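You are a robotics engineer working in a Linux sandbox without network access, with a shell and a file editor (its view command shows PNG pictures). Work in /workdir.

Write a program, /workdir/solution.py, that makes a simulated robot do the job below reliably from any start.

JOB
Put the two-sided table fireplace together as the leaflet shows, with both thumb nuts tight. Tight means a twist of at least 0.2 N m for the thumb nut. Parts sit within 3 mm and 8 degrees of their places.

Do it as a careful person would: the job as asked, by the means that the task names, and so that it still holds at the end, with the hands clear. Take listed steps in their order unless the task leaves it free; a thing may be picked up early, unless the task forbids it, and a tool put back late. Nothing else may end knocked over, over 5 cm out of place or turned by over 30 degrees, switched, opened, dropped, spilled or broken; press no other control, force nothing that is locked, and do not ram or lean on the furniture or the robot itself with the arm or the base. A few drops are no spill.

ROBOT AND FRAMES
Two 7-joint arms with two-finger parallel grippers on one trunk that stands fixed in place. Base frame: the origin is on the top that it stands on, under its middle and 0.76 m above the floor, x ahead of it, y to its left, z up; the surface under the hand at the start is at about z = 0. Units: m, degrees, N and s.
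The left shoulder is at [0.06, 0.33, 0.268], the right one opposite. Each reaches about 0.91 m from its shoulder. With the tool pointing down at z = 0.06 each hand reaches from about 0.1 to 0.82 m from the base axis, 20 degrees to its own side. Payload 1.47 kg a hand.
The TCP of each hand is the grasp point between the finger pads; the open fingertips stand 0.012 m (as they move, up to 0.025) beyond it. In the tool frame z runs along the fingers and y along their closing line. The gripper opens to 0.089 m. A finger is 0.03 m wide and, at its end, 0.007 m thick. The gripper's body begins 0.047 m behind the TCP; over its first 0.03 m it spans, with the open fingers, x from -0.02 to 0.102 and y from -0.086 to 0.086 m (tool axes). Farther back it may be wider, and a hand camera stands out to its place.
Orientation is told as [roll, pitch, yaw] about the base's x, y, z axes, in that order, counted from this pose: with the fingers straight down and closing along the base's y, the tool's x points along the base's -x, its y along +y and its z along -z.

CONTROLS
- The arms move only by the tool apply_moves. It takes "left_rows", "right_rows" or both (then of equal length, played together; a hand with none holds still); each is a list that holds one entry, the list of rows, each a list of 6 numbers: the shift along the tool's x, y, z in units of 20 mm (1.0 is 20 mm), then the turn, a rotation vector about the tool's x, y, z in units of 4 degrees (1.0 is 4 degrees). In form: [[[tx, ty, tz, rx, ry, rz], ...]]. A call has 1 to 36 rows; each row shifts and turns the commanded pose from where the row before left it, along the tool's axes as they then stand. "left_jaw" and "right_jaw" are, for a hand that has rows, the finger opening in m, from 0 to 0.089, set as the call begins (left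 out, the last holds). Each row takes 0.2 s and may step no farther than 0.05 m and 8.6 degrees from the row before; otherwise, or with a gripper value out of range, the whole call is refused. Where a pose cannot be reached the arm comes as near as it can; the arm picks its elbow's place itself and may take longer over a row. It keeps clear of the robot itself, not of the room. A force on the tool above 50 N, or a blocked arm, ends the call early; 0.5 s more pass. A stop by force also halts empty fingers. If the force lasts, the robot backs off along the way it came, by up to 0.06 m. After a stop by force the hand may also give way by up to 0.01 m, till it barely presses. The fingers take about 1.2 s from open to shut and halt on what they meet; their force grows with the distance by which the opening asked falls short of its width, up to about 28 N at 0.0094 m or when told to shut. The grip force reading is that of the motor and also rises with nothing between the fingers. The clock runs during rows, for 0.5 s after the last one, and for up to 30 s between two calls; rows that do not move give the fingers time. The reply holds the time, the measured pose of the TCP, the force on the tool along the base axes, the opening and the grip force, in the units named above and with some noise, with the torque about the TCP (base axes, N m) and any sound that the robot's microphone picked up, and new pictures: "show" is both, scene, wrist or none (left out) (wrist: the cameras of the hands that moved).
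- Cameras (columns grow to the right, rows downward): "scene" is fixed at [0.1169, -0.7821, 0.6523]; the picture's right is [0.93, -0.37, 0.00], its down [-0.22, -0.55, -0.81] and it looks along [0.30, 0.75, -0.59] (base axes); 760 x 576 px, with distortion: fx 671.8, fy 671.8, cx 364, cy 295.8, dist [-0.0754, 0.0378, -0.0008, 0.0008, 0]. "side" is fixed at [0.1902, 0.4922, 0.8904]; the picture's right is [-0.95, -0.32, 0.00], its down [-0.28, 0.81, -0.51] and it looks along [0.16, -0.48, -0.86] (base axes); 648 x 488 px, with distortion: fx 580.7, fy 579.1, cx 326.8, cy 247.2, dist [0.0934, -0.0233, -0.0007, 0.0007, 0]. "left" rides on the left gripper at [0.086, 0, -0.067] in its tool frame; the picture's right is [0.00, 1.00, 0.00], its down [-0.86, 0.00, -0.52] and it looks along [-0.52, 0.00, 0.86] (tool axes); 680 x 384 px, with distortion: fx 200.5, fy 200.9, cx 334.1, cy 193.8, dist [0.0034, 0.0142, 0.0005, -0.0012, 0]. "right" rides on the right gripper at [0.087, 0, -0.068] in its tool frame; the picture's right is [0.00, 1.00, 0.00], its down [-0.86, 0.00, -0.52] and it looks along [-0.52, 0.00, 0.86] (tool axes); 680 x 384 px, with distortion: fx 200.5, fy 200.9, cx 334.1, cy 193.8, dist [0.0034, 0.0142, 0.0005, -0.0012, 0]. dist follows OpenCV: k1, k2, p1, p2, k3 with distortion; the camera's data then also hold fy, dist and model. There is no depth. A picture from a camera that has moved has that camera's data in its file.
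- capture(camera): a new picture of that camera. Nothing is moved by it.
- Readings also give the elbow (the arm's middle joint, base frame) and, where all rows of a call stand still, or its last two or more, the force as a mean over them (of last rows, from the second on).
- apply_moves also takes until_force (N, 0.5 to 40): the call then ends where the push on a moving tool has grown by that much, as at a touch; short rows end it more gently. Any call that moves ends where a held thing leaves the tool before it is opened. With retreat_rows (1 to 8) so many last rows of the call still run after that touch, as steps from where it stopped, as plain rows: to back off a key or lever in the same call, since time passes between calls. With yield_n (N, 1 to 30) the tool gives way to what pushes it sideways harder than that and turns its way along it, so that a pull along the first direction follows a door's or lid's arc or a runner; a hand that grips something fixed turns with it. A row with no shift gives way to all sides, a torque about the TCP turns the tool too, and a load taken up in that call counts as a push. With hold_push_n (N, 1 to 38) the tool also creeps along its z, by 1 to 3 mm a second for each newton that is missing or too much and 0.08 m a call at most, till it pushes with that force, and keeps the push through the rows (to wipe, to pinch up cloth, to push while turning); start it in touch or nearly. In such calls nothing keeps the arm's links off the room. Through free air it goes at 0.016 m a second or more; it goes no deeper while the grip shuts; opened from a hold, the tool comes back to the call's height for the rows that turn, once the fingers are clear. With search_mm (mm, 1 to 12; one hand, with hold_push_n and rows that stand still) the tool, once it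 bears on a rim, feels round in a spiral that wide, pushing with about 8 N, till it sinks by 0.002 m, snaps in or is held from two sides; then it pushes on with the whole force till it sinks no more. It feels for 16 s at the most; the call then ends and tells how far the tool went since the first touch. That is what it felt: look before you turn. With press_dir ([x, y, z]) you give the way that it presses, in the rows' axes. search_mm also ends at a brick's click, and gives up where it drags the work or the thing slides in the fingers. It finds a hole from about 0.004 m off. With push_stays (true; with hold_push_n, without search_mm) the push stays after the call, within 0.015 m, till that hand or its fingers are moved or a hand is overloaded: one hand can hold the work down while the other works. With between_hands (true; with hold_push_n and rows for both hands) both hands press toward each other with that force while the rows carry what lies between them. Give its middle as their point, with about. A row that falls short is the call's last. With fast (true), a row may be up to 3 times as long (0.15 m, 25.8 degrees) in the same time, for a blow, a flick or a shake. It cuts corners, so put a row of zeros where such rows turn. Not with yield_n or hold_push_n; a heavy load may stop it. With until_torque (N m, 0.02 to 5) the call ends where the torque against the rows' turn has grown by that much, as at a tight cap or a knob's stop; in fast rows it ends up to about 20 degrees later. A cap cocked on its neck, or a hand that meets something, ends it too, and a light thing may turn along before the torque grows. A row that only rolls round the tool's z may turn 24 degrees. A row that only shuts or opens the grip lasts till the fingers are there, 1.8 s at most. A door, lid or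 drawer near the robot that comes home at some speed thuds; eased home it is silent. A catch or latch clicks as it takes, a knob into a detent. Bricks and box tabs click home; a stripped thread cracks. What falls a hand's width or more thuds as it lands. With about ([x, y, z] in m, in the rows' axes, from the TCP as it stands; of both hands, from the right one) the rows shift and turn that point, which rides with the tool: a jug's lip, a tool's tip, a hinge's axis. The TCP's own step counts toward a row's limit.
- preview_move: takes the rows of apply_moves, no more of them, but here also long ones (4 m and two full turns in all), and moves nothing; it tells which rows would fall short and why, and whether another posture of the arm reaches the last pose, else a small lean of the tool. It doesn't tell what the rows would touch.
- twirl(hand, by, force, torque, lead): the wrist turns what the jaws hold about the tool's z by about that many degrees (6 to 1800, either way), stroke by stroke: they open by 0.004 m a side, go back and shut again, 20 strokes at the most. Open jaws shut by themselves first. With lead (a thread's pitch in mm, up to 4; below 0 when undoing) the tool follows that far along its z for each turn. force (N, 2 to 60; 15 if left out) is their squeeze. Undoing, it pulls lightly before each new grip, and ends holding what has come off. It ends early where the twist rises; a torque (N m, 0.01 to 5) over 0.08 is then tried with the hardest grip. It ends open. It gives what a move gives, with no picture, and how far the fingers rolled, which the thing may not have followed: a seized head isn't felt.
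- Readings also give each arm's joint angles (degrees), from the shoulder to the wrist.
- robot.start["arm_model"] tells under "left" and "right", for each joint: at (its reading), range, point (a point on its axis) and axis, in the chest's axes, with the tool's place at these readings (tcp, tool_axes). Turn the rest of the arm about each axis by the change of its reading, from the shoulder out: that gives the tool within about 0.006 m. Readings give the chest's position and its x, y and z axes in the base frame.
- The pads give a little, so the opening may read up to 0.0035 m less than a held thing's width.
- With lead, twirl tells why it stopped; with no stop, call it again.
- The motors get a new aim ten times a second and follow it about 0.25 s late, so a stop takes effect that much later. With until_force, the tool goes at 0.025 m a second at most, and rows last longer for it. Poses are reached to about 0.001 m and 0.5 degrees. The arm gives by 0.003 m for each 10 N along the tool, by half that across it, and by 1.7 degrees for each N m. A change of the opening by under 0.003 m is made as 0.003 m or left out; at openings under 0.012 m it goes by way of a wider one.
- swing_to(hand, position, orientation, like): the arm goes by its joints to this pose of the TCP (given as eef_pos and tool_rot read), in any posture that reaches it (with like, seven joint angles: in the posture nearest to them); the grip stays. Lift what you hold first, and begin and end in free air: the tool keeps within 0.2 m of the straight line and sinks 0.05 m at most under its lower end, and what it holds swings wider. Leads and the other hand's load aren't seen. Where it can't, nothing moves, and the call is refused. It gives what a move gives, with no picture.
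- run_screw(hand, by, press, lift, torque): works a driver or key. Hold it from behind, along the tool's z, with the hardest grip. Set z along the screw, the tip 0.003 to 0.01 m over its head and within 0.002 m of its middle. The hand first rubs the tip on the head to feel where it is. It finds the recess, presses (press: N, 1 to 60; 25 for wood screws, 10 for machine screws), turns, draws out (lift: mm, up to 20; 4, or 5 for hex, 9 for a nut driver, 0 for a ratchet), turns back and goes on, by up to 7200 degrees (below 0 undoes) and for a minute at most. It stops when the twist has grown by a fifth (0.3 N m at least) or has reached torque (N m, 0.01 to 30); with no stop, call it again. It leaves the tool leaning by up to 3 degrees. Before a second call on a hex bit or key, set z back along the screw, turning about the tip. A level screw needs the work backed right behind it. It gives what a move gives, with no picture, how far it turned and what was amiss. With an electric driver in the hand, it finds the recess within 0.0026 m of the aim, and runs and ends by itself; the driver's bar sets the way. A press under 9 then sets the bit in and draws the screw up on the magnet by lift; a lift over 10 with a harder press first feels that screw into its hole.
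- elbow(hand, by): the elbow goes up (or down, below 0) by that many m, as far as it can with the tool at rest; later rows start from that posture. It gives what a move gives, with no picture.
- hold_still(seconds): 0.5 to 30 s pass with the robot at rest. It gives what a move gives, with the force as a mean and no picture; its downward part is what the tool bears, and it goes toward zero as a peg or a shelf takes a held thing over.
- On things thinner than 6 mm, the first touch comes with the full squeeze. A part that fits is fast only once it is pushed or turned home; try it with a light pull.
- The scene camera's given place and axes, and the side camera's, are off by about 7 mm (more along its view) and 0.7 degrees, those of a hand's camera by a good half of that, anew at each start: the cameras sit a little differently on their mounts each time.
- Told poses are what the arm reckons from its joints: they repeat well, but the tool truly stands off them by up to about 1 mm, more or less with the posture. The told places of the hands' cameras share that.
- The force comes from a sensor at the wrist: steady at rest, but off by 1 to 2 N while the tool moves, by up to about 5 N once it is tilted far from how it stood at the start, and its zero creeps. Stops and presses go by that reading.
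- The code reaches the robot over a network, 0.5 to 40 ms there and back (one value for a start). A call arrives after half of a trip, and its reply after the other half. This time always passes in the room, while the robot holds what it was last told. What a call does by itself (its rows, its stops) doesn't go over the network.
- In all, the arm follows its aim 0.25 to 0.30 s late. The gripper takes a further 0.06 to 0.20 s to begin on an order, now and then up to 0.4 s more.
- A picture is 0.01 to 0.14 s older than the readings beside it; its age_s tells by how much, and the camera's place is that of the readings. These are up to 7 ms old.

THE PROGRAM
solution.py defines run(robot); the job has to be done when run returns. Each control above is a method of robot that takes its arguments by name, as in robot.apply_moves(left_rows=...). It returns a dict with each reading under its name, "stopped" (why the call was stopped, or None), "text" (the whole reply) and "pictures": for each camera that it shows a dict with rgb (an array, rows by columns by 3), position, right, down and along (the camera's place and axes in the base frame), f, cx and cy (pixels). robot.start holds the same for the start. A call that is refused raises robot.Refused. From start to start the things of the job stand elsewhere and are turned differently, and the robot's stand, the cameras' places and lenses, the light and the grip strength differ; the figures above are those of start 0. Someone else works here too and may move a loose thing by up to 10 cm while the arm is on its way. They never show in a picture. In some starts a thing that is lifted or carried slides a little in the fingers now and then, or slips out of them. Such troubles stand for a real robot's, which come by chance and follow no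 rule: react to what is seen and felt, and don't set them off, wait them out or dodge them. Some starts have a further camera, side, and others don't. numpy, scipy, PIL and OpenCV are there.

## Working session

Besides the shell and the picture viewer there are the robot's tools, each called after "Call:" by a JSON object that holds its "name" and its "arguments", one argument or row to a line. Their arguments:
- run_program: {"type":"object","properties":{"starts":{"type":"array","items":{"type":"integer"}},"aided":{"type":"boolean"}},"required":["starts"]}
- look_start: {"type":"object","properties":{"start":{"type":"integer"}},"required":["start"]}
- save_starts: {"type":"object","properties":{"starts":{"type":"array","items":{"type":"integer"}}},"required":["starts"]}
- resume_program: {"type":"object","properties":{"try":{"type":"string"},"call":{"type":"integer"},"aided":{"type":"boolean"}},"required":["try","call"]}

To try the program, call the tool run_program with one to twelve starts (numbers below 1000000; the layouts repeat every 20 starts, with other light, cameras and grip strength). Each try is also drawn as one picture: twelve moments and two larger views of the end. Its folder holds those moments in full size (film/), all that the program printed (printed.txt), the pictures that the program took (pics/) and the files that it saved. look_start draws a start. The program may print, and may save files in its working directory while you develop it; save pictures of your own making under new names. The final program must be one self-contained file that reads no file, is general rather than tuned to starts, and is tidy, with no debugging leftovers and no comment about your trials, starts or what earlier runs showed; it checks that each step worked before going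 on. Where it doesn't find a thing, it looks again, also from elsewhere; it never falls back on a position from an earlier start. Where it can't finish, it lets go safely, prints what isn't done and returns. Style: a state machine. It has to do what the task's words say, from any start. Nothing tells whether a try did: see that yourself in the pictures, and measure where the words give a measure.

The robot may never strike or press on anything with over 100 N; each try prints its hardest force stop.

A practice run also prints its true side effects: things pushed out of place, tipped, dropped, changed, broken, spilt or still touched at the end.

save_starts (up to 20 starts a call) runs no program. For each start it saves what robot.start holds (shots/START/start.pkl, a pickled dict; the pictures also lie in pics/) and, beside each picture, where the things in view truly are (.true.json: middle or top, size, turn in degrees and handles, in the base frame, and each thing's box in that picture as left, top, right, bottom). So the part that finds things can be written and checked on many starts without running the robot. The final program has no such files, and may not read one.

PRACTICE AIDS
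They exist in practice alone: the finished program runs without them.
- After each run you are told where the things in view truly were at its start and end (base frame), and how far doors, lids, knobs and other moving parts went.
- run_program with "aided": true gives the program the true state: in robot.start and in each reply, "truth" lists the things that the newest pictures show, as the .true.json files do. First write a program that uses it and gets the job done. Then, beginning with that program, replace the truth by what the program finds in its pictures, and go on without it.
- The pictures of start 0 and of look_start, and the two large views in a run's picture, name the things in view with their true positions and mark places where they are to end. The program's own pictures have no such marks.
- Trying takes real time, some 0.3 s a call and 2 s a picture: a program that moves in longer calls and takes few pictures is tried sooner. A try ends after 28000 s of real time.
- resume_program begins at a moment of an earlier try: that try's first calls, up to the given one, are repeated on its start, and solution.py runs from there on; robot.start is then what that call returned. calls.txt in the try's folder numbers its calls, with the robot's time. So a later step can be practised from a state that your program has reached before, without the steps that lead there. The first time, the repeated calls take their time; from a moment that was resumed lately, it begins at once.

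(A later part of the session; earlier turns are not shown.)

```bash
cd /workdir && wc -l src/* && cat src/b_shapes.py
```

```text
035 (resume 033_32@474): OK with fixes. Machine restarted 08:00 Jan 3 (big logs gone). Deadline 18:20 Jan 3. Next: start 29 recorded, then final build
036 (29): OK but no slip this time (troubles are not repeatable); left arm refused swing 2x for moved white log
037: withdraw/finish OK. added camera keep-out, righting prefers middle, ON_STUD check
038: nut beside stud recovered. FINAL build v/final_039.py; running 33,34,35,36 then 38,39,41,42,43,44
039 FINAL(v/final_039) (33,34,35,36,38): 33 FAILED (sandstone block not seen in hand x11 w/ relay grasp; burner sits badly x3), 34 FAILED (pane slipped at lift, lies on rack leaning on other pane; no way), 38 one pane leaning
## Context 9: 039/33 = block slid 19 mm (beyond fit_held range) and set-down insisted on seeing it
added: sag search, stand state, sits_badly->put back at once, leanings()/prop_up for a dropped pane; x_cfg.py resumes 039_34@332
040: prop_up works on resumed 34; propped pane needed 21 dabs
   97 src/a_geometry.py
  320 src/b_shapes.py
  376 src/c_vision.py
  201 src/d_arm.py
  189 src/e_plan.py
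  617 src/f_job.py
    2 src/g_run.py
 1802 total
# ---------------------------------------------------------------------------------------------
# The parts. Each has its origin under its middle and its x along its length.
# ---------------------------------------------------------------------------------------------

TRAY_FLOOR = 0.005
PLINTH_TOP = 0.036
POST_X = 0.1
POST_TOP = 0.1425
STUD_TOP = 0.155
POCKET_FLOOR = 0.021
SLOT_Y = 0.04
SLOT_FLOOR = 0.021
BLOCK_HEIGHT = 0.036
BURNER_TOP = 0.03
PIN_X = 0.024
PIN_TOP = 0.06
LOG_HEIGHT = 0.018
PANE_HEIGHT = 0.121
RACK_HEIGHT = 0.018
HOOD_PLATE = 0.004
HOOD_HEIGHT = 0.048
NUT_HEIGHT = 0.016
THREAD_PITCH = 0.001

Edges = namedtuple("Edges", "point tangent dark length")


def span(half, count):
    return np.linspace(-half, half, count)


def patch(xs, ys, zs):
    return np.array(list(itertools.product(xs, ys, zs)))


def rectangle(half_x, half_y, z, x=0.0, y=0.0):
    return np.array([(x + a * half_x, y + b * half_y, z) for a, b in ((1, 1), (-1, 1), (-1, -1), (1, -1))])


def circle(radius, z, x=0.0, count=12):
    angle = np.arange(count) * 2 * np.pi / count
    reach = radius / np.cos(np.pi / count)
    return np.stack([x + reach * np.cos(angle), reach * np.sin(angle), np.full(count, z)], 1)


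def sides(corners):
    return zip(corners, np.roll(corners, -1, 0))


class Shape:
    """The edges by which a thing is seen, and the boxes by which it hides and blocks others."""

    def __init__(self, plane, period=180, spacing=0.003, bevel=0.0):
        self.plane, self.period, self.spacing, self.bevel = plane, period, spacing, bevel
        self.samples = np.zeros((0, 18))
        self.boxes = np.zeros((0, 2, 3))
        self.solid = np.zeros((0, 3))
        self.rods = []
        self.skin = self.colour = None

    def paint(self, skin, light, warmth):
        """Points of plain surface, and the range of their log brightness and log red to blue against the plinth."""
        self.skin, self.colour = skin, np.array([light, warmth])

    def line(self, a, b, faces=(Z, Z), dark=(0, 0, 0), weight=1.0, rim=False, key=False):
        """An edge between two faces. A rim shows only as outline; key edges lead the search."""
        a, b = np.asarray(a, float), np.asarray(b, float)
        length = np.linalg.norm(b - a)
        count = max(1, round(length / self.spacing))
        rest = np.concatenate([unit(b - a), *faces, dark, [weight * length / count, rim, key]])
        points = a + np.outer((np.arange(count) + 0.5) / count, b - a)
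        self.samples = np.vstack([self.samples, np.hstack([points, np.tile(rest, (count, 1))])])

    def hole(self, corners, weight=1.0, dark=1, key=True, through=False):
        for a, b in sides(corners):
            inside = dark * unit(np.cross(Z, b - a))
            self.line(a, b, (Z, Z), inside, weight, key=key)
            if through:
                self.line(a * (1, 1, 0), b * (1, 1, 0), (-Z, -Z), inside, weight)

    def prism(self, corners, height, weight=1.0, foot=0.5, dark=0, rim=False, key=False):
        """An upright prism below the given top corners."""
        outward = [unit(np.cross(b - a, Z)) for a, b in sides(corners)]
        for i, (a, b) in enumerate(sides(corners)):
            inside = -dark * outward[i]
            self.line(a, b, (Z, outward[i]), inside, weight, rim, key)
            if foot:
                self.line(a - height * Z, b - height * Z, (-Z, outward[i]), inside, foot * weight, True)
            if len(corners) == 4:
                self.line(a, a - height * Z, (outward[i - 1], outward[i]), weight=0.7 * weight, rim=True)

    def stress_ends(self, factor):
        """Let the short edges across a long thing count more: they alone tell where it is lengthwise."""
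        self.samples[np.abs(self.samples[:, 4]) > 0.99, 15] *= factor

    def box(self, half_x, half_y, low, high, x=0.0):
        corners = np.array([(x - half_x, -half_y, low), (x + half_x, half_y, high)])
        points = patch(*(np.linspace(a, b, int((b - a) / 0.006) + 2) for a, b in corners.T))
        self.solid = np.vstack([self.solid, points[box_gap(points, corners[None]) > -1e-6]])
        self.boxes = np.vstack([self.boxes, [corners]])

    def rod(self, x, radius, low, high, weight=1.0):
        self.rods.append((x, radius, low, high, weight))

    def edges(self, eye):
        """The edges that face an eye, in the shape's own frame."""
        s = self.samples
        sight = unit(eye - s[:, :3])
        first, second = (sight * s[:, 6:9]).sum(1), (sight * s[:, 9:12]).sum(1)
        shown = np.where(s[:, 16] > 0, first * second < 0, np.maximum(first, second) > 0.1)
        bend, middle = (s[:, 6:9] * s[:, 9:12]).sum(1)[:, None], s[:, 6:9] + s[:, 9:12]
        crease = (np.minimum(first, second) > 0)[:, None] & (bend < 0.99)
        outward = unit(np.cross(s[:, 3:6], sight))
        outward = np.where(crease, unit(middle), outward * np.sign((outward * middle).sum(1))[:, None])
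        points = s[:, :3] + self.bevel * (bend < 0.99) * (outward - middle / (1 + bend))
        rows = [np.hstack([points, s[:, 3:6], s[:, 12:15] * ~crease, s[:, 15:16]])[shown]]
        for x, radius, low, high, weight in self.rods:
            across = unit(np.cross(eye - x * X, Z))
            heights = np.arange(low, high, 0.002)
            for side in (radius, -radius):
                points = x * X + side * across + np.outer(heights, Z)
                rows.append(np.hstack([points, np.tile([*Z, 0, 0, 0, 0.002 * weight], (len(heights), 1))]))
        rows = np.vstack(rows)
        rows = rows[~hidden_by(rows[:, :3] + 0.003 * unit(eye - rows[:, :3]), eye, grown(self.boxes, -0.0003))]
        return Edges(rows[:, :3], rows[:, 3:6], rows[:, 6:9], rows[:, 9])


def plinth_shape():
    shape = Shape(PLINTH_TOP, spacing=0.004)
    shape.prism(rectangle(0.13, 0.06, PLINTH_TOP), PLINTH_TOP, weight=0.6, foot=0, key=True)
    shape.box(0.13, 0.06, 0, PLINTH_TOP)
    shape.paint(patch(span(0.12, 9), (-0.052, -0.028, 0.028, 0.052), [PLINTH_TOP]), (-0.6, 0.6), (-0.3, 0.3))
    shape.hole(rectangle(0.056, 0.018, PLINTH_TOP), weight=0.6)
    for side in (1, -1):
        shape.hole(rectangle(0.071, 0.003, PLINTH_TOP, y=side * SLOT_Y))
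        shape.prism(rectangle(0.0058, 0.0058, POST_TOP, side * POST_X), POST_TOP - PLINTH_TOP - 0.01, foot=0)
        shape.box(0.0058, 0.0058, PLINTH_TOP, POST_TOP, side * POST_X)
        shape.rod(side * POST_X, 0.003, POST_TOP + 0.003, STUD_TOP - 0.002)
        shape.hole(circle(0.0025, STUD_TOP - 0.0003, side * POST_X), weight=2, dark=0, key=False)
        shape.box(0.002, 0.002, POST_TOP, STUD_TOP, side * POST_X)
    return shape


def rack_shape():
    shape = Shape(RACK_HEIGHT)
    shape.box(0.08, 0.018, 0, RACK_HEIGHT)
    return shape


def block_shape(light, warmth):
    shape = Shape(BLOCK_HEIGHT, bevel=0.0008)
    shape.prism(rectangle(0.028, 0.02, BLOCK_HEIGHT), BLOCK_HEIGHT, key=True)
    shape.hole(rectangle(0.0067, 0.0067, BLOCK_HEIGHT), weight=3, through=True)
    shape.box(0.028, 0.02, 0, BLOCK_HEIGHT)
    shape.paint(patch((-0.022, -0.014, 0.014, 0.022), span(0.014, 3), [BLOCK_HEIGHT]), light, warmth)
    return shape


def burner_shape():
    shape = Shape(BURNER_TOP, bevel=0.0006)
    shape.prism(rectangle(0.055, 0.017, BURNER_TOP), BURNER_TOP, foot=0.3, key=True)
    shape.box(0.055, 0.017, 0, BURNER_TOP)
    shape.paint(patch(span(0.048, 7), span(0.008, 3), [BURNER_TOP]), (-0.6, 1.0), (-0.1, 0.25))
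    for side in (1, -1):
        shape.hole(rectangle(0.0464, 0.001, BURNER_TOP, y=side * 0.0136))
        shape.rod(side * PIN_X, 0.0025, BURNER_TOP + 0.003, PIN_TOP - 0.002)
        shape.box(0.0015, 0.0015, BURNER_TOP, PIN_TOP, side * PIN_X)
    return shape


def log_shape(half, dark, light, warmth):
    shape = Shape(LOG_HEIGHT - 0.003, bevel=0.0008)
    upper = np.array([(0, 0.0101, 0.0042), (0, 0.0061, 0.009), (0, -0.0061, 0.009), (0, -0.0101, 0.0042)])
    ring = np.vstack([upper, -upper]) + LOG_HEIGHT / 2 * Z
    outward = [unit(np.cross(b - a, X)) for a, b in sides(ring)]
    for i, (a, b) in enumerate(sides(ring)):
        inside = -dark * unit(outward[i - 1] + outward[i])
        shape.line(a - half * X, a + half * X, (outward[i - 1], outward[i]), inside, rim=True, key=i in (0, 3))
        for end in (X, -X):
            shape.line(a + half * end, b + half * end, (outward[i], end), weight=1.5, key=i < 3)
    for side in (1, -1):
        shape.hole(circle(0.0031, LOG_HEIGHT, side * PIN_X), weight=4, through=True)
    shape.box(half, 0.005, 0, LOG_HEIGHT)
    shape.box(half, 0.0098, 0.0045, 0.0135)
    shape.paint(patch((0.005 - half, -0.014, -0.005, 0.005, 0.014, half - 0.005), span(0.003, 3), [LOG_HEIGHT]),
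                light, warmth)
    return shape


def pane_shape():
    shape = Shape(PANE_HEIGHT - 0.003, bevel=0.001)
    shape.prism(rectangle(0.07, 0.0032, PANE_HEIGHT), 0.0085, foot=1, dark=1, rim=True, key=True)
    shape.stress_ends(10)
    shape.box(0.07, 0.003, PANE_HEIGHT - 0.0085, PANE_HEIGHT)
    shape.box(0.07, 0.002, 0, PANE_HEIGHT - 0.0085)
    shape.paint(patch(span(0.065, 14), [0], [PANE_HEIGHT - 0.001]), (-1.1, -0.35), (-0.1, 0.1))
    return shape


def hood_shape():
    shape = Shape(HOOD_PLATE, spacing=0.004)
    shape.prism(rectangle(0.122, 0.047, HOOD_PLATE), HOOD_PLATE, weight=0.7, foot=1, dark=1, rim=True, key=True)
    shape.prism(rectangle(0.017, 0.017, HOOD_HEIGHT), 0.02, weight=1.5, foot=0)
    shape.hole(rectangle(0.0575, 0.0414, HOOD_PLATE), dark=0)
    shape.box(0.122, 0.047, 0, HOOD_PLATE)
    shape.box(0.036, 0.029, 0, 0.016)
    shape.box(0.017, 0.017, 0, HOOD_HEIGHT)
    shape.paint(patch(span(0.114, 8), span(0.038, 4), [HOOD_PLATE]), (-1.0, -0.3), (-0.12, 0.02))
    for side in (1, -1):
        shape.hole(circle(0.0035, HOOD_PLATE, side * POST_X), dark=0, key=False)
    return shape


def nut_shape():
    shape = Shape(NUT_HEIGHT, period=0)
    shape.prism(circle(0.013, NUT_HEIGHT - 0.001, count=24), 0.0093, rim=True, key=True)
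    shape.hole(circle(0.0035, NUT_HEIGHT), weight=3)
    shape.rod(0, 0.0132, 0.007, NUT_HEIGHT - 0.001)
    shape.box(0.009, 0.009, 0, NUT_HEIGHT)
    shape.solid = np.vstack([circle(0.0128, z) for z in span(0.008, 4) + NUT_HEIGHT / 2] + [shape.solid])
    shape.paint(circle(0.008, NUT_HEIGHT), (-0.6, 0.6), (0.6, 1.3))
    return shape


def fingers_shape():
    """The outline of the fully opened fingers as the hand's camera sees it, in the tool frame."""
    shape = Shape(0, spacing=0.0015)
    outline = (((0.0129, 0.0475, 0.01215), (0.0129, 0.052, 0.01215), -Z),
               ((0.0089, 0.04535, 0.01135), (-0.0121, 0.04535, 0.01135), Y),
               ((-0.0141, 0.0445, 0.0088), (-0.0141, 0.0445, -0.0182), Y),
               ((0.0139, 0.053, 0.0088), (0.0139, 0.053, -0.0052), -Y),
               ((0.0139, 0.0542, -0.0112), (0.0139, 0.0542, -0.0242), -Y))
    for side, line in itertools.product((1, -1), outline):
        a, b, dark = np.array(line) * (1, side, 1)
        shape.line(a, b, (-Z, -Z), dark)
    return shape


def fallen(shape, spin, period=180, dark_holes=True):
    """A part's shape as it lies after falling over by a turn."""
    points = apply(spin, shape.samples[:, :3])
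    half = np.ptp(points, axis=0) / 2
    frame = pose(-points.min(0) - half * (1, 1, 0)) @ spin
    result = Shape(2 * half[2] - 0.002, period, bevel=shape.bevel)
    result.samples = s = shape.samples.copy()
    s[:, :3], s[:, 3:15] = apply(frame, s[:, :3]), apply(spin, s[:, 3:15].reshape(-1, 3)).reshape(-1, 12)
    holes = (s[:, 6:9] * s[:, 9:12]).sum(1) > 0.99
    outline = (np.abs(s[:, :2]) > half[:2] - 0.0012).any(1) & ~holes
    s[holes, 12:15] *= dark_holes
    s[:, 17] = outline & (s[:, 2] > half[2] - 0.002) & (np.abs(s[:, 5]) < 0.9)
    result.boxes, result.solid = np.sort(apply(frame, shape.boxes), axis=1), apply(frame, shape.solid)
    result.paint(patch(span(0.85 * half[0], 7), span(0.3 * half[1], 3), [2 * half[2]]), *shape.colour)
    return result


LOGS, BLOCKS = ("brown log", "white log"), ("sandstone block", "slate block")
SHAPES = {
    "fingers": fingers_shape(),
    "plinth": plinth_shape(),
    "rack": rack_shape(),
    "burner": burner_shape(),
    "brown log": log_shape(0.05, 1, (-1.1, -0.4), (0.15, 0.4)),
    "white log": log_shape(0.038, 0, (0.1, 0.6), (-0.02, 0.11)),
    "sandstone block": block_shape((-0.3, 0.55), (0.24, 0.48)),
    "slate block": block_shape((-0.7, 0.1), (-0.2, -0.03)),
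    "glass pane": pane_shape(),
    "hood": hood_shape(),
    "thumb nut": nut_shape(),
}
for log in LOGS:
    SHAPES[f"{log} on its side"] = fallen(SHAPES[log], turn(x=90))
    SHAPES[f"{log} on its slant"] = fallen(SHAPES[log], turn(x=50), period=360)
for block in BLOCKS:
    SHAPES[f"{block} on its side"] = fallen(SHAPES[block], turn(x=90), dark_holes=False)
    SHAPES[f"{block} on its end"] = fallen(SHAPES[block], turn(x=90) @ turn(z=90), dark_holes=False)


def role_of(kind):
    """The part of the leaflet that a kind of thing is, however it lies."""
    return kind.split(" on its ")[0]


class Thing:
    def __init__(self, kind, frame):
        self.kind, self.role, self.shape, self.pose = kind, role_of(kind), SHAPES[kind], frame

    @property
    def solid(self):
        return apply(self.pose, self.shape.solid)

    def gap(self, other):
        return box_gap(apply(inv(self.pose), other.solid), self.shape.boxes).min()

    def overlaps(self, other):
        return distance(self.pose, other.pose) < 0.014 or min(self.gap(other), other.gap(self)) < -0.0028

    def crowds(self, other):
        return min(self.gap(other), other.gap(self)) < 0.025

    def resembles(self, other):
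        return self.kind == other.kind and self.overlaps(other)


def tip_depth(opening):
    """How far the fingertips stand beyond the TCP: the fingers swing on parallel links."""
    return np.sqrt(0.055 ** 2 - (opening / 2 - 0.009) ** 2) - 0.0302


def hand_boxes(opening):
    """The gripper with its camera, in the tool frame."""
    tip, pad = tip_depth(opening), opening / 2
    boxes = [((-0.023, -0.05, -0.06), (0.029, 0.05, -0.047)), ((-0.029, -0.052, -0.085), (0.029, 0.052, -0.06)),
             ((-0.04, -0.052, -0.28), (0.04, 0.052, -0.085)), ((-0.06, -0.03, -0.125), (-0.03, 0.03, -0.08)),
             ((0.078, -0.02, -0.1), (0.11, 0.02, -0.062)), ((0.035, -0.008, -0.13), (0.08, 0.008, -0.092))]
    for thick, back, front in ((0.008, 0.012, 0), (0.011, 0.038, 0.012), (0.024, 0.05, 0.038), (0.042, 0.1, 0.05)):
        boxes.append(((-0.016, pad, tip - back), (0.016, pad + thick, tip - front)))
        boxes.append(((-0.016, -pad - thick, tip - back), (0.016, -pad, tip - front)))
    return np.array(boxes)
```

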